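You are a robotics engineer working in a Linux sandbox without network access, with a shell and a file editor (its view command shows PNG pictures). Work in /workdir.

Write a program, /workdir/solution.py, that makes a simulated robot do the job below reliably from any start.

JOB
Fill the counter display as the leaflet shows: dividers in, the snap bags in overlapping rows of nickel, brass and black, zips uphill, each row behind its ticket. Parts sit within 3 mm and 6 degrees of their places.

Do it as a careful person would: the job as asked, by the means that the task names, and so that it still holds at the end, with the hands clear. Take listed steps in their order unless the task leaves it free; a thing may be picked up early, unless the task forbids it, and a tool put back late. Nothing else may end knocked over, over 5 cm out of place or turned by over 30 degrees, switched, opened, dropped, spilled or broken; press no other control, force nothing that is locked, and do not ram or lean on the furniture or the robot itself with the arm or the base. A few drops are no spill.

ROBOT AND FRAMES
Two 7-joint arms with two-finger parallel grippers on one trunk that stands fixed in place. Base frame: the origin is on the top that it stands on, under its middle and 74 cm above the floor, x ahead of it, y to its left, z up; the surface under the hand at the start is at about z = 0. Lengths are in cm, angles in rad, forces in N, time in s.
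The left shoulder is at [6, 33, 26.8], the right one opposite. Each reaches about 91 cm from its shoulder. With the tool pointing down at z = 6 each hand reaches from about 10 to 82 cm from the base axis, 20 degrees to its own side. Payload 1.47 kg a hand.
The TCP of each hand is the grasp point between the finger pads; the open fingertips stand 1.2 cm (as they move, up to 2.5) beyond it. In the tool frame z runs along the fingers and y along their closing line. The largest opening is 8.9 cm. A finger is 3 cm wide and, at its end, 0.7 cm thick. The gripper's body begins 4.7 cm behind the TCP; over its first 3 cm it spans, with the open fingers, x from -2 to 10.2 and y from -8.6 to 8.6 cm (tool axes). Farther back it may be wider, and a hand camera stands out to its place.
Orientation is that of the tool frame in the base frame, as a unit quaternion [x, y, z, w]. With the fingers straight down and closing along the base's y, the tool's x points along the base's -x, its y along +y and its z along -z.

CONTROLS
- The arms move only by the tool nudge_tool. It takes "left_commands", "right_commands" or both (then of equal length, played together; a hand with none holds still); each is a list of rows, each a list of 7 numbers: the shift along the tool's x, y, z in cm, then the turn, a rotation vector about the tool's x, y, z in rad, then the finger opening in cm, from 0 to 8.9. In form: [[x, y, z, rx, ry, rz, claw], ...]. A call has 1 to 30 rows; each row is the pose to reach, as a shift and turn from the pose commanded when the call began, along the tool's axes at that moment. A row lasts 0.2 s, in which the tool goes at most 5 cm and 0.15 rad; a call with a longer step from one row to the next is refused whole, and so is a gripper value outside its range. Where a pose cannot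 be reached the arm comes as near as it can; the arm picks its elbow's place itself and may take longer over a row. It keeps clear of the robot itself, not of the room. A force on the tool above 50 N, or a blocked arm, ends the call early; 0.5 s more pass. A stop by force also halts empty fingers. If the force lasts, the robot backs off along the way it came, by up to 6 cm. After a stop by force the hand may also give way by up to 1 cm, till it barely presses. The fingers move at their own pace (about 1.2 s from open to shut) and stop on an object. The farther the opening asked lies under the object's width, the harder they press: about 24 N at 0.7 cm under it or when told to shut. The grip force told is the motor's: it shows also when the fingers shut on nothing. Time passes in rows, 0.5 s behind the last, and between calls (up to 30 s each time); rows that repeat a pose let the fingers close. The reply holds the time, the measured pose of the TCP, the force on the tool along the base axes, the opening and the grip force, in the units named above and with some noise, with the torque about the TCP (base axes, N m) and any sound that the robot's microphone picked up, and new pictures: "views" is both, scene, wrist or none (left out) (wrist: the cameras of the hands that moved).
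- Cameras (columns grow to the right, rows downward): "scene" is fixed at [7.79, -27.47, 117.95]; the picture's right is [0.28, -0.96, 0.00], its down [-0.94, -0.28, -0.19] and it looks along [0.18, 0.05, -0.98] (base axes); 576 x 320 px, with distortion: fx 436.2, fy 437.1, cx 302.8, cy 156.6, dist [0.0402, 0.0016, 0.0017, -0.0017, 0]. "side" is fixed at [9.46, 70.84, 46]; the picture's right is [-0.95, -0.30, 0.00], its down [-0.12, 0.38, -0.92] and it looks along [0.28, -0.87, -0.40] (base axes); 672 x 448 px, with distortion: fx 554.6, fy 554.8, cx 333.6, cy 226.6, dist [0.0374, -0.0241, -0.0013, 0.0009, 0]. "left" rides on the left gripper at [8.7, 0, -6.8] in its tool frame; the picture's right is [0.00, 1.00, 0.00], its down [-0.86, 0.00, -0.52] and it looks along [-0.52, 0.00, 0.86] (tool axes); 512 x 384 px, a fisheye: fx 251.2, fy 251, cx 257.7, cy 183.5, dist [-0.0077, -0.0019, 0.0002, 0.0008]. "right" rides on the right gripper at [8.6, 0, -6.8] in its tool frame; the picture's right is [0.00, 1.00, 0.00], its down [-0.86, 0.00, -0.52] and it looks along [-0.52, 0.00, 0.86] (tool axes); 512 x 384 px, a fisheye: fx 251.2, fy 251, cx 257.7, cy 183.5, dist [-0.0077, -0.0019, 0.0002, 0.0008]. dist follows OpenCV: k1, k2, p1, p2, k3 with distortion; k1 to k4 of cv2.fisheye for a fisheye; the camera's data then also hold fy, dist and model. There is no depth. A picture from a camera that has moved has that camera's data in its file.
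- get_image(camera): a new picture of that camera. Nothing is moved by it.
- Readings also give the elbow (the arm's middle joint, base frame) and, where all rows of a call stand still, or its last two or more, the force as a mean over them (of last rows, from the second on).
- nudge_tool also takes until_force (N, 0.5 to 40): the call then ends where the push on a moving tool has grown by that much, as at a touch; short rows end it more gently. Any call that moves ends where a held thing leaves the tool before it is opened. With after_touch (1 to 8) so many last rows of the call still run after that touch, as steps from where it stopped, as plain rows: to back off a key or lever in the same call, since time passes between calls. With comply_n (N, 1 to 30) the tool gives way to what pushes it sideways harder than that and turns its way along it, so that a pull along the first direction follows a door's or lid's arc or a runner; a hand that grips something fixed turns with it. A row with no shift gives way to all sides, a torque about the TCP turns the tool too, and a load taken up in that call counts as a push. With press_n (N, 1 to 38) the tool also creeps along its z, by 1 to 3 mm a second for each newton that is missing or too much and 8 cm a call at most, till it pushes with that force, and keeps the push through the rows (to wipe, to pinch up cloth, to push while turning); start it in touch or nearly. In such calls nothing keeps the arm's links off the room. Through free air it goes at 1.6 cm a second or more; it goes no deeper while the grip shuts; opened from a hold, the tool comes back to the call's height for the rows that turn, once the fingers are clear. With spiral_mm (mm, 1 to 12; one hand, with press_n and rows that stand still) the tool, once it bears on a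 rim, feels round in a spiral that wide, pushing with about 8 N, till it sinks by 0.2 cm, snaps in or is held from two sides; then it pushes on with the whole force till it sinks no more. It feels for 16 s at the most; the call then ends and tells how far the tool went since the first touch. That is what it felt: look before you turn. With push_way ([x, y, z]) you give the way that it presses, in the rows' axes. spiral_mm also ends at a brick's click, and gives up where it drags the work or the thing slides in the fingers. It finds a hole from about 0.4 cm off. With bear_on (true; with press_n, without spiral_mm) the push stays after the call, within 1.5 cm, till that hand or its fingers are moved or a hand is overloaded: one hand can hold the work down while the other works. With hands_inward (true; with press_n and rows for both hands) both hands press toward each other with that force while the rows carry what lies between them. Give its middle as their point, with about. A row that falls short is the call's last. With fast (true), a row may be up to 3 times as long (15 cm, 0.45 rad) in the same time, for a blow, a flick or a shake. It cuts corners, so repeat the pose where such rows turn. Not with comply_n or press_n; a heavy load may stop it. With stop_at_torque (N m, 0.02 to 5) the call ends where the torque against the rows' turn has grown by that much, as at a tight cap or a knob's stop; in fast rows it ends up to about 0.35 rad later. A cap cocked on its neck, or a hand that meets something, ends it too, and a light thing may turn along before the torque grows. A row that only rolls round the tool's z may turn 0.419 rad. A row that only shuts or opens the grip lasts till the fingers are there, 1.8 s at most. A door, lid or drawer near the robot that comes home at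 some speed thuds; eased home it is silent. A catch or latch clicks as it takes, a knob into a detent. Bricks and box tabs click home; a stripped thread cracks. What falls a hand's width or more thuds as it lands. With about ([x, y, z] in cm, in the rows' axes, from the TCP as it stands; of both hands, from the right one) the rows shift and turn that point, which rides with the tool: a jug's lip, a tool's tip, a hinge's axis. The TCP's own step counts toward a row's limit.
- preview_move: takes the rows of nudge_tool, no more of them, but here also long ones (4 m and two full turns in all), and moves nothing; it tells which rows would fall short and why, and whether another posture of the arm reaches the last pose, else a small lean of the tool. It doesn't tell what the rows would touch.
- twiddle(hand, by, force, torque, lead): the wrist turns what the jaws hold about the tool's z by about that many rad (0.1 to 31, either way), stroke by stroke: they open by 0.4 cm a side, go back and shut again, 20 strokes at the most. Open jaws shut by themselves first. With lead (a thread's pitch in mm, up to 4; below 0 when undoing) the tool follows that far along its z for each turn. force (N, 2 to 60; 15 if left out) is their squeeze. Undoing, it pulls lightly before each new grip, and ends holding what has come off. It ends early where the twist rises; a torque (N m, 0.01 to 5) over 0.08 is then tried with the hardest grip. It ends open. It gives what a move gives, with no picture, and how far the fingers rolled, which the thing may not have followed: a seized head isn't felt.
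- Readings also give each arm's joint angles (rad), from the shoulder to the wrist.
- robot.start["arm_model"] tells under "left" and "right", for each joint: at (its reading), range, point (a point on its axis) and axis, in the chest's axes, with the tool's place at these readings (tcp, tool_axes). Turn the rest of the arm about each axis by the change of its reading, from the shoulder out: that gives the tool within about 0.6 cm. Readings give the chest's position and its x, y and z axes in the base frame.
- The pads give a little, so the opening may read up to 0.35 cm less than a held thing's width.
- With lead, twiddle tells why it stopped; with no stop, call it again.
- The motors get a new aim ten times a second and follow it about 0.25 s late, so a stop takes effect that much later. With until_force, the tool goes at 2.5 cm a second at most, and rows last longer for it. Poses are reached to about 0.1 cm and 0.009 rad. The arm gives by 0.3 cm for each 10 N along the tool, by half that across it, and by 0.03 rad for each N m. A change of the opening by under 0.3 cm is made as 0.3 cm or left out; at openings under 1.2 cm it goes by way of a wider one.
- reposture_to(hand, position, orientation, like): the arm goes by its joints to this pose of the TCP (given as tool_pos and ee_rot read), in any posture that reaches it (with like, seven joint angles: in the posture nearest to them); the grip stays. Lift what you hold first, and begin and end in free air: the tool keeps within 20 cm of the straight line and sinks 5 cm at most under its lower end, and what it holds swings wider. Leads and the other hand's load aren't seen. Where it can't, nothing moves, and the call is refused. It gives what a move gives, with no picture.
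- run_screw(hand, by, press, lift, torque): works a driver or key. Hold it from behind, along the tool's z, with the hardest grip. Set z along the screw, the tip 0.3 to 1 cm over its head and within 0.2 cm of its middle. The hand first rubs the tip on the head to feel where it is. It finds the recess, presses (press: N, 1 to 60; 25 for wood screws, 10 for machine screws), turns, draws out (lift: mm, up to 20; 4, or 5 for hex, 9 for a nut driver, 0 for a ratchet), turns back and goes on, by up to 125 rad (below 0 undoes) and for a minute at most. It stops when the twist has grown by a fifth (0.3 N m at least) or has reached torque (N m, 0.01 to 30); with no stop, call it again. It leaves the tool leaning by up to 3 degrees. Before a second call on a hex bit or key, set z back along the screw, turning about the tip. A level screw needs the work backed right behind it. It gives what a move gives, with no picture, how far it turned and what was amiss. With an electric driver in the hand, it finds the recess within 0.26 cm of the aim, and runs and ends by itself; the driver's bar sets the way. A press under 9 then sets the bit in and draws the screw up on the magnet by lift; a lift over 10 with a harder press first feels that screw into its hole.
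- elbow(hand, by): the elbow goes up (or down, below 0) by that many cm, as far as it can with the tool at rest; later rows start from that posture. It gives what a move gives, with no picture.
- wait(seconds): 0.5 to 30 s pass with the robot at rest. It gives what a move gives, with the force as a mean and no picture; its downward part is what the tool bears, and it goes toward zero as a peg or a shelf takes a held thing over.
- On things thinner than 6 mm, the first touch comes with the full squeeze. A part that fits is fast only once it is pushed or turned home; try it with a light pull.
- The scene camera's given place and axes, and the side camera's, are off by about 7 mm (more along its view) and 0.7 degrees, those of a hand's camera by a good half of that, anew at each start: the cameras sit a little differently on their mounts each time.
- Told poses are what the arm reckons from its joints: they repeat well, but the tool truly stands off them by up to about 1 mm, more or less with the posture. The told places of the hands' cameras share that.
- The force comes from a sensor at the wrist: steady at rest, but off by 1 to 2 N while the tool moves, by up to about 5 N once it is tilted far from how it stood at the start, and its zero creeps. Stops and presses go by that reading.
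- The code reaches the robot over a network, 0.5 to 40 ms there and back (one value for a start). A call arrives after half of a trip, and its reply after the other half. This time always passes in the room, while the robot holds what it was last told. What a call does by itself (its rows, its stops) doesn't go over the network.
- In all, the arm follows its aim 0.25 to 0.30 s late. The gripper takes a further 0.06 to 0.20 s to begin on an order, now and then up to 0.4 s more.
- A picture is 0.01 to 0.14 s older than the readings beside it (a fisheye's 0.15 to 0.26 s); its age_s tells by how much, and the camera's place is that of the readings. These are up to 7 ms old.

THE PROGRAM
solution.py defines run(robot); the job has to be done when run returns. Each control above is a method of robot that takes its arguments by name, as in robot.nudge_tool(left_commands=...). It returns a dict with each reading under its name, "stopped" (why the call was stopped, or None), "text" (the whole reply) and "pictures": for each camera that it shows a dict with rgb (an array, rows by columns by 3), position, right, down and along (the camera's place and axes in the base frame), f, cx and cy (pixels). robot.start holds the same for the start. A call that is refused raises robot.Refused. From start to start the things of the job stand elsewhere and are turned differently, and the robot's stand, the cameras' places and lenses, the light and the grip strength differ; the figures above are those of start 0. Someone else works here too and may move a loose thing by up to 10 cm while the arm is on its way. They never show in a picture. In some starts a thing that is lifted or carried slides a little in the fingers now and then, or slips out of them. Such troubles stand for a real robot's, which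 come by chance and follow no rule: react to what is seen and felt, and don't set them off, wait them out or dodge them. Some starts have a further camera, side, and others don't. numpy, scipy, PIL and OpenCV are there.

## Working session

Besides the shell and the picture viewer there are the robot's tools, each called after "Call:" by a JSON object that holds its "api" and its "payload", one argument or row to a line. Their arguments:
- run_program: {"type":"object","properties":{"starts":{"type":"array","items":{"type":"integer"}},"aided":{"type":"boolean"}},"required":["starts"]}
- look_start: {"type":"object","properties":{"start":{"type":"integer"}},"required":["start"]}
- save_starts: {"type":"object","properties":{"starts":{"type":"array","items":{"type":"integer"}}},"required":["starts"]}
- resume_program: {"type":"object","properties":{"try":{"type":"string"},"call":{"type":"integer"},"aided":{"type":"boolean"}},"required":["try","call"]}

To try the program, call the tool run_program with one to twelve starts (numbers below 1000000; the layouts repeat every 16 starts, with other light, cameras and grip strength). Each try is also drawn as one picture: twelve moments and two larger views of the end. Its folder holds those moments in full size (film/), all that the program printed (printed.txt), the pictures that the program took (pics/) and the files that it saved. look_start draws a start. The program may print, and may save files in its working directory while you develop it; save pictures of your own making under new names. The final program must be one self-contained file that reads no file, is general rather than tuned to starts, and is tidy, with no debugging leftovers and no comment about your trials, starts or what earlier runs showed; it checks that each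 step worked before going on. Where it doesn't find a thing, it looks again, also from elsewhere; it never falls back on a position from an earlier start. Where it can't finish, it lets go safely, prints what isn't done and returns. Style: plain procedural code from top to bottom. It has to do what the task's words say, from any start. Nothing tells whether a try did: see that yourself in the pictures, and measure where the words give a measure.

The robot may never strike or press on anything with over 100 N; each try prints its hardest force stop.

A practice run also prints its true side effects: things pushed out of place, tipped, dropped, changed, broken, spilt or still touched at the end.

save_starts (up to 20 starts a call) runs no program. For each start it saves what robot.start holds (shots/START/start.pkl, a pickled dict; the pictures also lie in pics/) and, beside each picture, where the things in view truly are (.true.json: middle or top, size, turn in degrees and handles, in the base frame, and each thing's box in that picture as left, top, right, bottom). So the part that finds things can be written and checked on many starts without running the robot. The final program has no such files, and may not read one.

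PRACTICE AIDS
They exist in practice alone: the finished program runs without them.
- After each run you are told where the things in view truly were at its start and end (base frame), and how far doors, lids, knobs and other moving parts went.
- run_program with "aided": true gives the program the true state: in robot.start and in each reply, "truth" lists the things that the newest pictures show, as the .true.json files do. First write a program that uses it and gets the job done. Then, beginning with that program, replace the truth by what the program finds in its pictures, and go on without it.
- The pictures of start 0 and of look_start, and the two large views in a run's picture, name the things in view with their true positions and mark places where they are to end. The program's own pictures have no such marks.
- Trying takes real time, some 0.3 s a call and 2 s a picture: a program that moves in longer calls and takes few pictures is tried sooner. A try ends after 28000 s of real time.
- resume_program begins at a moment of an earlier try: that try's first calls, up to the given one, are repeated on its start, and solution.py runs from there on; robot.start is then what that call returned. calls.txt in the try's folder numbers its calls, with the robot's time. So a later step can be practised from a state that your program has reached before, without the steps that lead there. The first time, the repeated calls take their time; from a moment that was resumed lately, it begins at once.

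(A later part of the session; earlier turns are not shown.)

Call:
{"api": "run_program", "payload": {
  "starts": [200,61,202,203,197,194,195,204,206,192],
  "aided": true
}}

```text
start 200: the program ran to its end; ended at 243 s after 171 calls; force stops 0; side effects: none; picture: runs/049_start200/film.png
truly, at the start (base frame, cm): counter display middle [36.7, -20.9, 2.3], turned -91.0 degrees; nickel snap bag middle [18.3, -1.3, 0.9], turned -85.0 degrees; nickel snap bag middle [40.8, 8.6, 0.9], turned -74.0 degrees; nickel snap bag middle [18.6, -57.1, 0.9], turned -85.0 degrees; brass snap bag middle [14.1, 18.1, 0.9], turned -65.0 degrees; brass snap bag middle [37.5, -2.7, 0.9], turned -85.0 degrees; brass snap bag middle [17.8, -30.7, 0.9], turned -91.0 degrees; black snap bag middle [25.5, 10.3, 0.9], turned -96.0 degrees; black snap bag middle [43.3, 19.3, 0.9], turned -114.0 degrees; black snap bag middle [24.4, -48.3, 0.9], turned -117.0 degrees; row divider middle [43.3, -49.6, 2.7], turned -23.0 degrees; row divider middle [46.7, -51.0, 2.7], turned -23.0 degrees; nickel ticket middle [33.5, -55.8, 2.2], turned -90.0 degrees; brass ticket middle [33.5, -40.2, 2.2], turned -90.0 degrees; black ticket middle [33.5, -48.0, 2.2], turned -90.0 degrees; counter display leaflet middle [66.8, -24.2, 13.3], turned -92.0 degrees
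truly, at the end (base frame, cm): counter display middle [37.3, -21.5, 2.3], turned -90.0 degrees; nickel snap bag middle [18.3, -1.3, 0.9], turned -85.0 degrees; nickel snap bag middle [40.8, 8.6, 0.9], turned -74.0 degrees; nickel snap bag middle [18.6, -57.1, 0.9], turned -85.0 degrees; brass snap bag middle [14.1, 18.1, 0.9], turned -65.0 degrees; brass snap bag middle [37.5, -2.7, 0.9], turned -85.0 degrees; brass snap bag middle [17.8, -30.7, 0.9], turned -91.0 degrees; black snap bag middle [25.5, 10.3, 0.9], turned -96.0 degrees; black snap bag middle [43.3, 19.3, 0.9], turned -114.0 degrees; black snap bag middle [24.4, -48.3, 0.9], turned -117.0 degrees; row divider middle [43.3, -49.6, 2.7], turned -23.0 degrees; row divider middle [46.7, -51.0, 2.7], turned -23.0 degrees; nickel ticket middle [26.8, -13.3, 2.4], turned -90.0 degrees; brass ticket middle [26.8, -21.5, 2.4], turned -90.0 degrees; black ticket middle [26.8, -29.7, 2.4], turned -90.0 degrees; pivot pin middle [38.0, 78.0, 3.2], turned -90.0 degrees
real 522 s, 31 pictures, 3 done

start 61: the program ran to its end; ended at 248 s after 176 calls; force stops 0; side effects: none; picture: runs/049_start61/film.png
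truly, at the start (base frame, cm): counter display middle [26.7, -21.3, 2.3], turned -95.0 degrees; nickel snap bag middle [22.8, -1.0, 0.9], turned -108.0 degrees; nickel snap bag middle [44.9, 9.7, 0.9], turned -84.0 degrees; nickel snap bag middle [13.3, -57.6, 0.9], turned -110.0 degrees; brass snap bag middle [23.8, 17.5, 0.9], turned -121.0 degrees; brass snap bag middle [34.4, 2.2, 0.9], turned 173.0 degrees; brass snap bag middle [20.5, -39.5, 0.9], turned -82.0 degrees; black snap bag middle [11.0, 5.5, 0.9], turned -76.0 degrees; black snap bag middle [40.2, 17.8, 0.9], turned -90.0 degrees; black snap bag middle [20.2, -47.6, 0.9], turned -86.0 degrees; row divider middle [40.7, -49.1, 2.7], turned -5.0 degrees; row divider middle [44.3, -49.4, 2.7], turned -5.0 degrees; nickel ticket middle [33.5, -55.8, 2.2], turned -90.0 degrees; brass ticket middle [33.5, -40.2, 2.2], turned -90.0 degrees; black ticket middle [33.5, -48.0, 2.2], turned -90.0 degrees; ticket rest middle [33.5, -48.0, 0.8], turned -90.0 degrees
truly, at the end (base frame, cm): counter display middle [26.7, -21.8, 2.3], turned -94.0 degrees; nickel snap bag middle [22.8, -1.0, 0.9], turned -108.0 degrees; nickel snap bag middle [44.9, 9.7, 0.9], turned -84.0 degrees; nickel snap bag middle [13.3, -57.6, 0.9], turned -110.0 degrees; brass snap bag middle [23.8, 17.5, 0.9], turned -121.0 degrees; brass snap bag middle [34.4, 2.2, 0.9], turned 173.0 degrees; brass snap bag middle [20.5, -39.5, 0.9], turned -82.0 degrees; black snap bag middle [11.0, 5.5, 0.9], turned -76.0 degrees; black snap bag middle [40.2, 17.8, 0.9], turned -90.0 degrees; black snap bag middle [20.2, -47.6, 0.9], turned -86.0 degrees; row divider middle [40.7, -49.1, 2.7], turned -5.0 degrees; row divider middle [44.3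, -49.4, 2.7], turned -5.0 degrees; nickel ticket middle [16.8, -12.8, 2.4], turned -94.0 degrees; brass ticket middle [16.2, -21.1, 2.4], turned -94.0 degrees; black ticket middle [15.7, -29.2, 2.4], turned -94.0 degrees; die block middle [38.0, 80.0, 1.3], turned -90.0 degrees
real 533 s, 32 pictures, 3 done

start 202: the program ran to its end; ended at 279 s after 193 calls; force stops 0; side effects: none; picture: runs/049_start202/film.png
truly, at the start (base frame, cm): counter display middle [26.9, -20.4, 2.3], turned -96.0 degrees; nickel snap bag middle [22.5, -2.1, 0.9], turned 91.0 degrees; nickel snap bag middle [37.2, 8.6, 0.9], turned -94.0 degrees; nickel snap bag middle [21.1, -57.6, 0.9], turned -81.0 degrees; brass snap bag middle [22.9, 19.7, 0.9], turned -74.0 degrees; brass snap bag middle [33.7, -1.9, 0.9], turned -89.0 degrees; brass snap bag middle [19.4, -39.9, 0.9], turned -73.0 degrees; black snap bag middle [14.2, 7.4, 0.9], turned 121.0 degrees; black snap bag middle [48.8, 14.6, 0.9], turned -83.0 degrees; black snap bag middle [20.4, -50.1, 0.9], turned 89.0 degrees; row divider middle [41.3, -48.4, 2.7], turned -7.0 degrees; row divider middle [44.8, -48.8, 2.7], turned -7.0 degrees; nickel ticket middle [32.8, -55.4, 2.2], turned -94.0 degrees; brass ticket middle [33.9, -39.9, 2.2], turned -94.0 degrees; black ticket middle [33.4, -47.7, 2.2], turned -94.0 degrees; counter display leaflet middle [64.1, -21.8, 13.3], turned -94.0 degrees
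truly, at the end (base frame, cm): counter display middle [27.3, -21.4, 2.3], turned -94.0 degrees; nickel snap bag middle [22.5, -2.1, 0.9], turned 91.0 degrees; nickel snap bag middle [37.2, 8.6, 0.9], turned -94.0 degrees; nickel snap bag middle [21.1, -57.6, 0.9], turned -81.0 degrees; brass snap bag middle [22.9, 19.7, 0.9], turned -74.0 degrees; brass snap bag middle [33.7, -1.9, 0.9], turned -89.0 degrees; brass snap bag middle [19.4, -39.9, 0.9], turned -73.0 degrees; black snap bag middle [14.2, 7.4, 0.9], turned 121.0 degrees; black snap bag middle [48.8, 14.6, 0.9], turned -83.0 degrees; black snap bag middle [20.4, -50.1, 0.9], turned 89.0 degrees; row divider middle [41.3, -48.4, 2.7], turned -7.0 degrees; row divider middle [44.8, -48.8, 2.7], turned -7.0 degrees; nickel ticket middle [17.4, -12.4, 2.4], turned -94.0 degrees; brass ticket middle [16.8, -20.6, 2.4], turned -94.0 degrees; black ticket middle [16.2, -28.7, 2.9], turned -94.0 degrees; cloth fence middle [14.5, 83.0, 0.5], turned -90.0 degrees
real 578 s, 35 pictures, 3 done

start 203: the program ran to its end; ended at 1196 s after 933 calls; force stops 0; side effects: none; picture: runs/049_start203/film.png
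truly, at the start (base frame, cm): counter display middle [27.3, -20.2, 2.3], turned -84.0 degrees; nickel snap bag middle [13.3, -1.1, 0.9], turned -80.0 degrees; nickel snap bag middle [37.7, 7.2, 0.9], turned -93.0 degrees; nickel snap bag middle [16.1, -58.6, 0.9], turned -84.0 degrees; brass snap bag middle [18.3, 18.3, 0.9], turned 33.0 degrees; brass snap bag middle [30.3, -0.9, 0.9], turned -78.0 degrees; brass snap bag middle [23.8, -39.4, 0.9], turned -100.0 degrees; black snap bag middle [22.5, 7.1, 0.9], turned -90.0 degrees; black snap bag middle [42.9, 18.4, 0.9], turned -57.0 degrees; black snap bag middle [13.6, -48.2, 0.9], turned -70.0 degrees; row divider middle [47.1, -49.2, 2.7], turned -7.0 degrees; row divider middle [50.7, -49.7, 2.7], turned -7.0 degrees; nickel ticket middle [38.5, -55.6, 2.2], turned -77.0 degrees; brass ticket middle [35.0, -40.4, 2.2], turned -77.0 degrees; black ticket middle [36.8, -48.0, 2.2], turned -77.0 degrees; counter display leaflet middle [61.2, -15.0, 13.3], turned -87.0 degrees
truly, at the end (base frame, cm): counter display middle [27.7, -20.1, 2.3], turned -86.0 degrees; nickel snap bag middle [13.3, -1.1, 0.9], turned -80.0 degrees; nickel snap bag middle [37.7, 7.2, 0.9], turned -93.0 degrees; nickel snap bag middle [16.1, -58.6, 0.9], turned -84.0 degrees; brass snap bag middle [18.3, 18.3, 0.9], turned 33.0 degrees; brass snap bag middle [30.9, -0.8, 0.9], turned -66.0 degrees; brass snap bag middle [24.4, -39.4, 0.9], turned -99.0 degrees; black snap bag middle [22.5, 7.1, 0.9], turned -90.0 degrees; black snap bag middle [42.9, 18.4, 0.9], turned -57.0 degrees; black snap bag middle [13.6, -48.2, 0.9], turned -70.0 degrees; row divider middle [47.1, -49.2, 2.7], turned -7.0 degrees; row divider middle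 [50.7, -49.7, 2.7], turned -7.0 degrees; nickel ticket middle [16.7, -12.6, 2.4], turned -86.0 degrees; brass ticket middle [16.1, -21.0, 1.8], turned -86.0 degrees; black ticket middle [21.4, -27.6, 2.9], turned -134.0 degrees; cloth fence middle [14.5, 83.0, 0.5], turned -90.0 degrees
real 2241 s, 172 pictures, 2 done

start 197: the program ran to its end; ended at 702 s after 534 calls; force stops 0; side effects: none; picture: runs/049_start197/film.png
truly, at the start (base frame, cm): counter display middle [33.0, -19.9, 2.3], turned -89.0 degrees; nickel snap bag middle [16.9, -6.1, 0.9], turned 177.0 degrees; nickel snap bag middle [37.6, 9.1, 0.9], turned -104.0 degrees; nickel snap bag middle [17.0, -60.4, 0.9], turned 118.0 degrees; brass snap bag middle [10.6, 12.6, 0.9], turned -116.0 degrees; brass snap bag middle [36.9, -2.5, 0.9], turned -81.0 degrees; brass snap bag middle [20.4, -40.4, 0.9], turned -96.0 degrees; black snap bag middle [25.3, 11.5, 0.9], turned -88.0 degrees; black snap bag middle [24.8, 19.2, 0.9], turned -88.0 degrees; black snap bag middle [18.1, -50.8, 0.9], turned -73.0 degrees; row divider middle [40.1, -45.4, 2.7], turned 2.0 degrees; row divider middle [43.7, -45.3, 2.7], turned 2.0 degrees; nickel ticket middle [32.5, -57.6, 2.2], turned -93.0 degrees; brass ticket middle [33.2, -42.1, 2.2], turned -93.0 degrees; black ticket middle [32.8, -49.8, 2.2], turned -93.0 degrees; counter display leaflet middle [60.7, -26.7, 13.3], turned -83.0 degrees
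truly, at the end (base frame, cm): counter display middle [33.0, -19.9, 2.3], turned -89.0 degrees; nickel snap bag middle [16.9, -6.1, 0.9], turned 177.0 degrees; nickel snap bag middle [37.6, 9.1, 0.9], turned -104.0 degrees; nickel snap bag middle [17.0, -60.4, 0.9], turned 118.0 degrees; brass snap bag middle [10.6, 12.6, 0.9], turned -116.0 degrees; brass snap bag middle [36.9, -2.5, 0.9], turned -81.0 degrees; brass snap bag middle [20.4, -40.4, 0.9], turned -96.0 degrees; black snap bag middle [25.3, 11.5, 0.9], turned -88.0 degrees; black snap bag middle [24.8, 19.2, 0.9], turned -88.0 degrees; black snap bag middle [18.1, -50.8, 0.9], turned -73.0 degrees; row divider middle [38.4, -45.1, 2.7], turned -3.0 degrees; row divider middle [41.8, -45.4, 2.7], turned -3.0 degrees; nickel ticket middle [22.4, -11.8, 2.4], turned -89.0 degrees; brass ticket middle [22.5, -20.0, 2.4], turned -89.0 degrees; black ticket middle [22.5, -28.2, 2.4], turned -89.0 degrees; cloth fence middle [14.5, 83.0, 0.5], turned -90.0 degrees
real 1189 s, 116 pictures, 3 done

start 194: the program ran to its end; ended at 264 s after 195 calls; force stops 0; side effects: none; picture: runs/049_start194/film.png
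truly, at the start (base frame, cm): counter display middle [35.9, -18.2, 2.3], turned -172.0 degrees; nickel snap bag middle [14.7, -9.3, 0.9], turned -113.0 degrees; nickel snap bag middle [47.1, 6.9, 0.9], turned -98.0 degrees; nickel snap bag middle [19.9, -57.7, 0.9], turned -78.0 degrees; brass snap bag middle [17.5, 16.5, 0.9], turned -103.0 degrees; brass snap bag middle [34.3, -0.7, 0.9], turned -91.0 degrees; brass snap bag middle [21.2, -36.8, 0.9], turned -84.0 degrees; black snap bag middle [18.6, 4.6, 0.9], turned -75.0 degrees; black snap bag middle [37.9, 16.5, 0.9], turned -123.0 degrees; black snap bag middle [22.2, -46.1, 0.9], turned -125.0 degrees; row divider middle [46.1, -48.2, 2.7], turned 31.0 degrees; row divider middle [49.2, -46.4, 2.7], turned 31.0 degrees; nickel ticket middle [33.9, -53.0, 2.2], turned -86.0 degrees; brass ticket middle [33.0, -37.4, 2.2], turned -86.0 degrees; black ticket middle [33.4, -45.2, 2.2], turned -86.0 degrees; white snap cap middle [27.8, -72.6, 0.9], turned -90.0 degrees
truly, at the end (base frame, cm): counter display middle [35.6, -18.3, 2.3], turned -170.0 degrees; nickel snap bag middle [14.7, -9.3, 0.9], turned -113.0 degrees; nickel snap bag middle [47.1, 6.9, 0.9], turned -98.0 degrees; nickel snap bag middle [19.9, -57.7, 0.9], turned -78.0 degrees; brass snap bag middle [17.5, 16.5, 0.9], turned -103.0 degrees; brass snap bag middle [34.3, -0.7, 0.9], turned -91.0 degrees; brass snap bag middle [21.2, -36.8, 0.9], turned -84.0 degrees; black snap bag middle [18.6, 4.6, 0.9], turned -75.0 degrees; black snap bag middle [37.9, 16.5, 0.9], turned -123.0 degrees; black snap bag middle [22.2, -46.1, 0.9], turned -125.0 degrees; row divider middle [46.1, -48.2, 2.7], turned 31.0 degrees; row divider middle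 [49.2, -46.4, 2.7], turned 31.0 degrees; nickel ticket middle [41.9, -6.6, 2.4], turned -170.0 degrees; brass ticket middle [33.8, -7.9, 2.4], turned -171.0 degrees; black ticket middle [25.8, -9.3, 2.4], turned -170.0 degrees; counter display leaflet middle [64.1, -12.3, 13.3], turned -88.0 degrees
real 553 s, 37 pictures, 3 done

start 195: the program ran to its end; ended at 589 s after 430 calls; force stops 0; side effects: none; picture: runs/049_start195/film.png
truly, at the start (base frame, cm): counter display middle [27.7, 55.5, 2.3], turned -99.0 degrees; nickel snap bag middle [19.0, 75.0, 0.9], turned -78.0 degrees; nickel snap bag middle [33.1, 82.4, 0.9], turned -85.0 degrees; nickel snap bag middle [5.1, 20.9, 0.9], turned 91.0 degrees; brass snap bag middle [11.8, 93.4, 0.9], turned -132.0 degrees; brass snap bag middle [34.1, 74.3, 0.9], turned -97.0 degrees; brass snap bag middle [19.8, 35.7, 0.9], turned -95.0 degrees; black snap bag middle [15.1, 83.0, 0.9], turned -94.0 degrees; black snap bag middle [41.9, 91.4, 0.9], turned 102.0 degrees; black snap bag middle [18.0, 26.2, 0.9], turned -106.0 degrees; row divider middle [35.4, 25.5, 2.7], turned 7.0 degrees; row divider middle [39.0, 26.0, 2.7], turned 7.0 degrees; nickel ticket middle [28.5, 19.2, 2.2], turned -90.0 degrees; brass ticket middle [28.5, 34.8, 2.2], turned -90.0 degrees; black ticket middle [28.5, 27.0, 2.2], turned -90.0 degrees; blue snap cap middle [33.2, 7.6, 0.9], turned -90.0 degrees
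truly, at the end (base frame, cm): counter display middle [27.8, 55.4, 2.3], turned -99.0 degrees; nickel snap bag middle [19.0, 75.0, 0.9], turned -78.0 degrees; nickel snap bag middle [33.1, 82.4, 0.9], turned -85.0 degrees; nickel snap bag middle [5.1, 20.9, 0.9], turned 91.0 degrees; brass snap bag middle [11.8, 93.4, 0.9], turned -132.0 degrees; brass snap bag middle [34.1, 74.3, 0.9], turned -97.0 degrees; brass snap bag middle [19.8, 35.7, 0.9], turned -95.0 degrees; black snap bag middle [15.1, 83.0, 0.9], turned -94.0 degrees; black snap bag middle [41.9, 91.4, 0.9], turned 102.0 degrees; black snap bag middle [18.0, 26.2, 0.9], turned -106.0 degrees; row divider middle [38.6, 26.0, 2.7], turned 2.0 degrees; row divider middle [42.0, 26.0, 2.7], turned 2.0 degrees; nickel ticket middle [28.9, 19.2, 2.2], turned -89.0 degrees; brass ticket middle [17.4, 57.0, 2.4], turned -99.0 degrees; black ticket middle [16.1, 49.0, 2.4], turned -99.0 degrees; divider rest middle [40.2, 26.0, 0.8], turned -88.0 degrees
real 1029 s, 101 pictures, 2 done

start 204: the program ran to its end; ended at 518 s after 375 calls; force stops 0; side effects: none; picture: runs/049_start204/film.png
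truly, at the start (base frame, cm): counter display middle [39.0, -17.7, 2.3], turned 87.0 degrees; nickel snap bag middle [14.9, -10.9, 0.9], turned -65.0 degrees; nickel snap bag middle [35.8, 7.8, 0.9], turned -96.0 degrees; nickel snap bag middle [16.4, -59.0, 0.9], turned -111.0 degrees; brass snap bag middle [22.8, 18.9, 0.9], turned -68.0 degrees; brass snap bag middle [31.9, -0.1, 0.9], turned -84.0 degrees; brass snap bag middle [19.0, -31.6, 0.9], turned 68.0 degrees; black snap bag middle [17.5, 4.2, 0.9], turned -73.0 degrees; black snap bag middle [41.5, 16.9, 0.9], turned -64.0 degrees; black snap bag middle [23.6, -44.9, 0.9], turned -97.0 degrees; row divider middle [41.6, -49.3, 2.7], turned -6.0 degrees; row divider middle [45.2, -49.7, 2.7], turned -6.0 degrees; nickel ticket middle [33.5, -55.8, 2.2], turned -90.0 degrees; brass ticket middle [33.5, -40.2, 2.2], turned -90.0 degrees; black ticket middle [33.5, -48.0, 2.2], turned -90.0 degrees; counter display leaflet middle [64.8, -20.3, 13.3], turned -83.0 degrees
truly, at the end (base frame, cm): counter display middle [38.9, -17.7, 2.3], turned 87.0 degrees; nickel snap bag middle [14.9, -10.9, 0.9], turned -65.0 degrees; nickel snap bag middle [35.8, 7.8, 0.9], turned -96.0 degrees; nickel snap bag middle [16.4, -59.0, 0.9], turned -111.0 degrees; brass snap bag middle [22.8, 18.9, 0.9], turned -68.0 degrees; brass snap bag middle [31.9, -0.1, 0.9], turned -84.0 degrees; brass snap bag middle [19.0, -31.6, 0.9], turned 68.0 degrees; black snap bag middle [17.5, 4.2, 0.9], turned -73.0 degrees; black snap bag middle [41.5, 16.9, 0.9], turned -64.0 degrees; black snap bag middle [23.6, -44.9, 0.9], turned -97.0 degrees; row divider middle [41.9, -49.4, 2.7], turned -4.0 degrees; row divider middle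 [45.5, -49.6, 2.7], turned -4.0 degrees; nickel ticket middle [48.9, -26.5, 2.4], turned 87.0 degrees; brass ticket middle [49.4, -18.3, 2.4], turned 87.0 degrees; black ticket middle [49.8, -10.2, 2.4], turned -93.0 degrees; counter display leaflet middle [64.8, -20.3, 13.3], turned -83.0 degrees
real 944 s, 85 pictures, 3 done

start 206: the program ran to its end; ended at 307 s after 223 calls; force stops 0; side effects: none; picture: runs/049_start206/film.png
truly, at the start (base frame, cm): counter display middle [29.9, -20.6, 2.3], turned -86.0 degrees; nickel snap bag middle [25.5, -0.7, 0.9], turned -37.0 degrees; nickel snap bag middle [36.8, 7.9, 0.9], turned -82.0 degrees; nickel snap bag middle [24.1, -58.1, 0.9], turned -108.0 degrees; brass snap bag middle [12.2, 5.5, 0.9], turned -70.0 degrees; brass snap bag middle [36.9, -2.2, 0.9], turned -81.0 degrees; brass snap bag middle [24.4, -40.1, 0.9], turned -84.0 degrees; black snap bag middle [24.8, 11.8, 0.9], turned -90.0 degrees; black snap bag middle [45.0, 19.4, 0.9], turned -87.0 degrees; black snap bag middle [22.7, -49.0, 0.9], turned -99.0 degrees; row divider middle [41.4, -50.1, 2.7], turned -2.0 degrees; row divider middle [45.0, -50.2, 2.7], turned -2.0 degrees; nickel ticket middle [33.6, -55.6, 2.2], turned -95.0 degrees; brass ticket middle [34.9, -40.1, 2.2], turned -95.0 degrees; black ticket middle [34.3, -47.9, 2.2], turned -95.0 degrees; counter display leaflet middle [62.9, -18.2, 13.3], turned -80.0 degrees
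truly, at the end (base frame, cm): counter display middle [29.9, -20.6, 2.3], turned -86.0 degrees; nickel snap bag middle [25.5, -0.7, 0.9], turned -37.0 degrees; nickel snap bag middle [36.8, 7.9, 0.9], turned -82.0 degrees; nickel snap bag middle [24.1, -58.1, 0.9], turned -108.0 degrees; brass snap bag middle [12.2, 5.5, 0.9], turned -70.0 degrees; brass snap bag middle [36.9, -2.2, 0.9], turned -81.0 degrees; brass snap bag middle [24.4, -40.1, 0.9], turned -84.0 degrees; black snap bag middle [24.8, 11.8, 0.9], turned -90.0 degrees; black snap bag middle [45.0, 19.4, 0.9], turned -87.0 degrees; black snap bag middle [22.7, -49.0, 0.9], turned -99.0 degrees; row divider middle [41.4, -50.1, 2.7], turned -2.0 degrees; row divider middle [45.0, -50.2, 2.7], turned -2.0 degrees; nickel ticket middle [18.8, -13.3, 2.4], turned -86.0 degrees; brass ticket middle [19.5, -21.4, 2.9], turned -85.0 degrees; black ticket middle [20.1, -29.6, 2.4], turned -85.0 degrees; pivot pin middle [38.0, 78.0, 3.2], turned -90.0 degrees
real 577 s, 43 pictures, 3 done

start 192: the program ran to its end; ended at 260 s after 194 calls; force stops 0; side effects: none; picture: runs/049_start192/film.png
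truly, at the start (base frame, cm): counter display middle [28.5, -19.9, 2.3], turned -80.0 degrees; nickel snap bag middle [22.3, 0.0, 0.9], turned -80.0 degrees; nickel snap bag middle [38.5, 9.4, 0.9], turned -94.0 degrees; nickel snap bag middle [15.8, -56.4, 0.9], turned -79.0 degrees; brass snap bag middle [24.5, 18.8, 0.9], turned -117.0 degrees; brass snap bag middle [37.9, 0.6, 0.9], turned -91.0 degrees; brass snap bag middle [25.9, -40.8, 0.9], turned 90.0 degrees; black snap bag middle [20.9, 9.1, 0.9], turned -74.0 degrees; black snap bag middle [44.1, 18.7, 0.9], turned -73.0 degrees; black snap bag middle [19.7, -47.9, 0.9], turned -93.0 degrees; row divider middle [49.6, -46.9, 2.7], turned -22.0 degrees; row divider middle [53.0, -48.3, 2.7], turned -22.0 degrees; nickel ticket middle [35.4, -55.9, 2.2], turned -98.0 degrees; brass ticket middle [37.6, -40.5, 2.2], turned -98.0 degrees; black ticket middle [36.5, -48.2, 2.2], turned -98.0 degrees; counter display leaflet middle [58.6, -11.0, 13.3], turned -98.0 degrees
truly, at the end (base frame, cm): counter display middle [28.7, -19.9, 2.3], turned -80.0 degrees; nickel snap bag middle [22.3, 0.0, 0.9], turned -80.0 degrees; nickel snap bag middle [38.5, 9.4, 0.9], turned -94.0 degrees; nickel snap bag middle [15.8, -56.4, 0.9], turned -79.0 degrees; brass snap bag middle [24.5, 18.8, 0.9], turned -117.0 degrees; brass snap bag middle [37.9, 0.6, 0.9], turned -91.0 degrees; brass snap bag middle [25.9, -40.8, 0.9], turned 90.0 degrees; black snap bag middle [20.9, 9.1, 0.9], turned -74.0 degrees; black snap bag middle [44.1, 18.7, 0.9], turned -73.0 degrees; black snap bag middle [19.7, -47.9, 0.9], turned -93.0 degrees; row divider middle [49.6, -46.9, 2.7], turned -22.0 degrees; row divider middle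 [53.0, -48.3, 2.7], turned -22.0 degrees; nickel ticket middle [16.9, -13.7, 2.4], turned -80.0 degrees; brass ticket middle [18.4, -21.8, 2.4], turned -80.0 degrees; black ticket middle [19.8, -29.9, 2.4], turned -80.0 degrees; cloth fence middle [14.5, 83.0, 0.5], turned -90.0 degrees
real 523 s, 37 pictures, 3 done
```

```bash
cd /workdir; ls; ls runs | tail -15; for s in 202 206 203 195; do echo "== $s"; grep -nE "SAG|DROP|RECOVERED|GAVE UP|spiral|stands high|ticket" runs/049_start$s/notes.txt | cut -c1-220 | head -50; done
```

```text
__pycache__
dev
dev_bak1
dev_bak10
dev_bak11
dev_bak12
dev_bak13
dev_bak2
dev_bak3
dev_bak4
dev_bak5
dev_bak6
dev_bak7
dev_bak8
dev_bak9
final_v1.py
pics
runs
shots
solution.py
start0
v
046_start204
046_start205
046_start206
047_start200
048_start200
049_start192
049_start194
049_start195
049_start197
049_start200
049_start202
049_start203
049_start204
049_start206
049_start61
== 202
3:[6|34] guesses brass ticket ['0.81 (34,-40)', '0.60 (45,25)', '0.58 (22,19)', '0.57 (34,-43)', '0.47 (34,-37)']
5:[7|39] brass ticket at [ 34.03 -39.85   0.00] plan right [ 0.25  0.00 -0.97] [-0.05 -0.47  0.00  2.83 -0.34  0.82 -1.32]
7:[8|49] SAG 0.8553164179969994
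15:[10|64]   spiral [ 0.37 -0.27 -0.05] 17.200000000000003
24:[12|92]   spiral [ 0.00  0.20 -1.09] 5.8999999999999915
27:[12|106]   stands high by -0.02
30:[13|109] RECOVERED sag brass ticket 0
31:[13|109] guesses black ticket ['0.58 (47,13)', '0.51 (47,16)']
34:[15|115] black ticket at [ 33.47 -47.70   0.00] plan right [ 0.64 -0.00 -0.76] [ 0.04 -0.30  0.00  2.77 -0.85  1.01  2.32]
36:[16|126] SAG 0.9720797464367292
45:[18|140]   spiral [-0.21  0.26 -1.17] 6.700000000000017
48:[18|154]   stands high by -0.02
51:[19|157] RECOVERED sag black ticket 0
52:[19|157] guesses nickel ticket ['0.96 (33,-56)', '0.75 (41,-55)', '0.67 (41,-50)', '0.67 (44,-56)', '0.64 (39,30)']
55:[21|164] nickel ticket at [ 32.70 -55.41   0.00] plan right [ 0.00  0.00 -1.00] [-0.70 -0.23  0.00  2.63  0.00  0.75 -2.14]
62:[24|187] DROP nickel ticket [ 15.99 -11.66  10.07]
63:[24|191] SETBACK the nickel ticket slipped out of the fingers
64:[24|191] SLIP nickel ticket tool [ 15.95 -11.71  13.09] lifts 3
65:[24|191]    after scene [('nickel ticket', [16.0, -11.7, 1.8], -96.0, 0)]
66:[24|191]    after right [('nickel ticket', [16.0, -11.7, 1.8], -96.0, 0)]
75:[29|213] nickel ticket at [ 15.51 -11.60   0.59] plan right [ 0.25  0.00 -0.97] [ 1.06 -0.36  0.00  2.68  0.09  1.13 -0.47]
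85:[32|237]   spiral [-0.28 -0.84 -0.05] 14.200000000000017
92:[33|259]   spiral [ 0.09  0.37 -0.99] 10.100000000000023
95:[33|276]   stands high by -0.02
98:[34|279] RECOVERED drop nickel ticket 1
== 206
3:[6|37] guesses brass ticket ['0.62 (45,25)', '0.61 (35,-41)', '0.49 (12,2)', '0.49 (35,-38)', '0.45 (13,6)']
14:[13|89] brass ticket at [ 34.92 -40.10   0.00] plan right [ 0.48 -0.00 -0.88] [ 0.15 -0.34  0.00  2.74 -0.60  0.96  2.21]
16:[14|100] SAG 1.2326205330921463
25:[16|116]   spiral [-0.04  0.37 -0.80] 4.900000000000006
28:[16|128]   stands high by 0.04
31:[17|131] RECOVERED sag brass ticket 0
32:[17|131] guesses black ticket ['0.62 (44,18)', '0.45 (34,-48)']
35:[19|139] black ticket at [ 34.29 -47.89   0.00] plan right [ 0.00  0.00 -1.00] [-0.48 -0.34  0.00  2.72 -0.00  0.76  1.15]
38:[20|150] SAG 1.1607279777094697
41:[20|154] SETBACK the black ticket slipped out of the fingers
42:[20|154] SLIP black ticket tool [ 34.27 -47.88   7.09] lifts 2
43:[20|154]    after scene [('black ticket', [34.2, -47.8, 2.2], -94.0, 0)]
44:[20|154]    after right [('black ticket', [34.2, -47.8, 2.2], -94.0, 0)]
55:[25|176] black ticket at [ 34.35 -47.84   0.00] plan right [ 0.00  0.00 -1.00] [-0.48 -0.34  0.00  2.72 -0.00  0.76  1.17]
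67:[28|205]   spiral [-0.04  0.07 -1.02] 3.8999999999999773
70:[28|217]   stands high by -0.00
73:[29|220] RECOVERED sag black ticket 1
74:[29|220] guesses nickel ticket ['0.74 (41,-57)', '0.73 (42,-44)', '0.73 (42,-49)', '0.71 (45,-57)', '0.70 (42,-52)']
79:[31|228] nickel ticket at [ 33.64 -55.65   0.00] plan right [ 0.00  0.00 -1.00] [-0.69 -0.20  0.00  2.60 -0.00  0.74 -2.18]
86:[34|249] DROP nickel ticket [ 16.89 -12.72   9.50]
87:[34|254] SETBACK the nickel ticket slipped out of the fingers
88:[34|254] SLIP nickel ticket tool [ 16.84 -12.74  12.52] lifts 4
89:[34|254]    after scene [('nickel ticket', [16.9, -12.7, 1.8], -85.0, 0)]
90:[34|254]    after right [('nickel ticket', [16.9, -12.7, 1.8], -85.0, 0)]
97:[39|275] nickel ticket at [ 16.68 -12.70   0.26] plan right [ 0.25  0.00 -0.97] [ 1.16 -0.40  0.00  2.72 -0.07  1.11 -0.49]
105:[41|294]   spiral [ 0.02 -0.05 -1.01] 3.1000000000000227
108:[41|304]   stands high by -0.03
111:[42|307] RECOVERED drop nickel ticket 1
== 203
3:[6|36] guesses brass ticket ['0.84 (35,-41)', '0.66 (45,25)', '0.59 (35,-38)', '0.52 (30,-3)', '0.46 (30,26)']
5:[7|40] brass ticket at [ 35.07 -40.27   0.00] plan right [ 0.48 -0.00 -0.88] [ 0.12 -0.50  0.00  2.89 -0.70  0.83  1.96]
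13:[10|61] DROP brass ticket [ 14.78 -19.63  11.50]
14:[10|65] SETBACK the brass ticket slipped out of the fingers
15:[10|65] SLIP brass ticket tool [ 14.79 -19.64  14.50] lifts 1
16:[10|65]    after scene [('brass ticket', [13.9, -21.8, 0.1], -81.0, 90)]
17:[10|65]    after right [('brass ticket', [13.9, -21.8, 0.1], -81.0, 90)]
146:[42|418] SETBACK the fingers missed the brass ticket
183:[52|546] SETBACK the brass ticket slipped out of the fingers
184:[52|546] SLIP brass ticket tool [ 16.62 -19.69   8.08] lifts 1
185:[52|546]    after scene [('brass ticket', [16.1, -21.0, 1.8], -86.0, 0)]
186:[52|546]    after left [('brass ticket', [16.1, -21.0, 1.8], -86.0, 0)]
289:[101|842] SETBACK the brass ticket slipped out of the fingers
290:[101|842] SLIP brass ticket tool [ 22.78 -39.51   4.74] lifts 1
291:[101|842]    after scene [('brass ticket', [16.1, -21.0, 1.8], -86.0, 0)]
292:[101|842]    after right [('brass ticket', [16.1, -21.0, 1.8], -86.0, 0)]
351:[159|1101] GAVE UP drop no brass ticket can be found and brought to its place
352:[159|1101] guesses black ticket ['0.47 (-1,16)', '0.43 (43,16)']
355:[161|1110] black ticket at [ 36.93 -47.94   0.00] plan right [ 0.64 -0.00 -0.76] [-0.03 -0.37  0.00  2.84 -1.05  0.81  2.16]
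357:[162|1122] SAG 1.0058866242803894
366:[164|1137]   spiral [-0.25  0.05  0.00] 6.0
369:[164|1150]   stands high by -0.09
372:[165|1153] RECOVERED sag black ticket 0
373:[165|1153] guesses nickel ticket ['0.97 (39,-56)', '0.70 (46,-56)', '0.66 (48,-42)', '0.65 (47,-51)', '0.65 (50,-56)']
376:[167|1160] nickel ticket at [ 38.65 -55.54   0.00] plan right [ 0.00  0.00 -1.00] [-0.60 -0.07  0.00  2.47 -0.00  0.75  0.75]
378:[168|1169] SAG 0.7970477832879009
387:[170|1183]   spiral [ 0.04 -0.05 -1.02] 2.8999999999998636
390:[170|1193]   stands high by -0.01
393:[171|1196] RECOVERED sag nickel ticket 0
== 195
3:[6|32] guesses brass ticket ['0.71 (29,34)', '0.58 (11,93)', '0.56 (29,37)', '0.52 (13,95)', '0.51 (25,101)']
5:[7|36] brass ticket at [28.65 34.79  0.00] plan left [ 0.00  0.00 -1.00] [ 1.39 -0.54 -1.15  2.59  2.50 -0.90 -0.83]
7:[8|48] SAG 1.0666745260600987
16:[10|64]   spiral [ 0.13 -0.09 -0.05] 17.1
19:[10|88]   stands high by -0.02
22:[11|91] RECOVERED sag brass ticket 0
23:[11|91] guesses black ticket []
26:[13|99] black ticket at [28.65 27.02  0.00] plan left [ 0.00  0.00 -1.00] [ 1.77 -0.53 -1.19  2.56  2.50 -0.90 -0.48]
33:[16|120] DROP black ticket [13.75 47.87  9.32]
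34:[16|124] SETBACK the black ticket slipped out of the fingers
35:[16|124] SLIP black ticket tool [13.69 47.85 12.37] lifts 2
36:[16|124]    after scene [('black ticket', [13.7, 47.8, 1.8], -99.0, 0)]
37:[16|124]    after left [('black ticket', [13.7, 47.8, 1.8], -99.0, 0)]
49:[24|160] black ticket at [13.69 47.83 -0.41] plan left [ 0.00  0.00 -1.00] [ 0.18 -0.66 -0.86  2.80  2.50 -0.93 -1.87]
58:[26|187]   stands high by -0.01
61:[27|190] RECOVERED drop black ticket 1
62:[27|190] guesses nickel ticket ['0.88 (35,27)', '0.86 (39,27)', '0.82 (35,30)', '0.82 (40,19)', '0.81 (36,20)']
67:[33|213] nickel ticket at [38.57 33.05  0.00] plan left [ 0.00  0.00 -1.00] [-0.00 -0.32  0.00  2.70 -0.00  0.75  1.70]
69:[34|218] SETBACK the nickel ticket is no longer where it was
79:[39|238] nickel ticket at [38.50 33.08  0.00] plan left [ 0.00  0.00 -1.00] [-0.00 -0.32  0.00  2.71 -0.00  0.75  1.69]
81:[40|247] SAG 1.0189654234463204
83:[40|252] SETBACK the fingers missed the nickel ticket
91:[45|273] nickel ticket at [38.51 33.08  0.00] plan left [ 0.00  0.00 -1.00] [-0.00 -0.32  0.00  2.71 -0.00  0.75  1.68]
94:[46|286] SETBACK the fingers missed the nickel ticket
105:[51|306] nickel ticket at [38.34 33.09 -0.32] plan left [ 0.00  0.00 -1.00] [ 0.01 -0.32  0.00  2.72 -0.02  0.74  1.70]
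108:[52|319] SETBACK the fingers missed the nickel ticket
115:[57|339] nickel ticket at [38.80 33.11  0.00] plan left [ 0.00  0.00 -1.00] [-0.00 -0.31  0.00  2.70 -0.00  0.75  1.67]
118:[58|352] SETBACK the fingers missed the nickel ticket
129:[63|372] nickel ticket at [38.56 33.07 -0.33] plan left [ 0.00  0.00 -1.00] [-0.01 -0.26  0.00  2.65  0.02  0.80  1.66]
132:[64|386] SETBACK the fingers missed the nickel ticket
141:[68|401] nickel ticket at [34.64 32.70 -0.26] plan left [ 0.00  0.00 -1.00] [-0.00 -0.24  0.00  2.61  0.02  0.99  1.66]
144:[69|419] SETBACK the fingers missed the nickel ticket
153:[75|441] nickel ticket at [39.48 33.07  0.00] plan left [ 0.00  0.00 -1.00] [-0.00 -0.28  0.00  2.67 -0.00  0.75  1.65]
156:[76|454] SETBACK the fingers missed the nickel ticket
165:[81|474] nickel ticket at [39.21 33.05 -0.32] plan left [ 0.00  0.00 -1.00] [-0.01 -0.18  0.00  2.56  0.02  0.88  1.62]
168:[82|488] SETBACK the fingers missed the nickel ticket
176:[87|508] nickel ticket at [36.96 32.98  0.00] plan left [ 0.00  0.00 -1.00] [ 0.00 -0.38  0.00  2.75 -0.00  0.76  1.62]
179:[88|522] SETBACK the fingers missed the nickel ticket
188:[93|542] nickel ticket at [37.53 33.03  0.00] plan left [ 0.00  0.00 -1.00] [-0.00 -0.36  0.00  2.74 -0.00  0.76  1.62]
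191:[94|555] SETBACK the fingers missed the nickel ticket
200:[99|575] nickel ticket at [41.75 33.14  0.00] plan left [ 0.00  0.00 -1.00] [-0.00 -0.20  0.00  2.60 -0.00  0.74  1.61]
203:[100|588] SETBACK the fingers missed the nickel ticket
204:[100|588] GAVE UP sag no nickel ticket can be found and brought to its place
```

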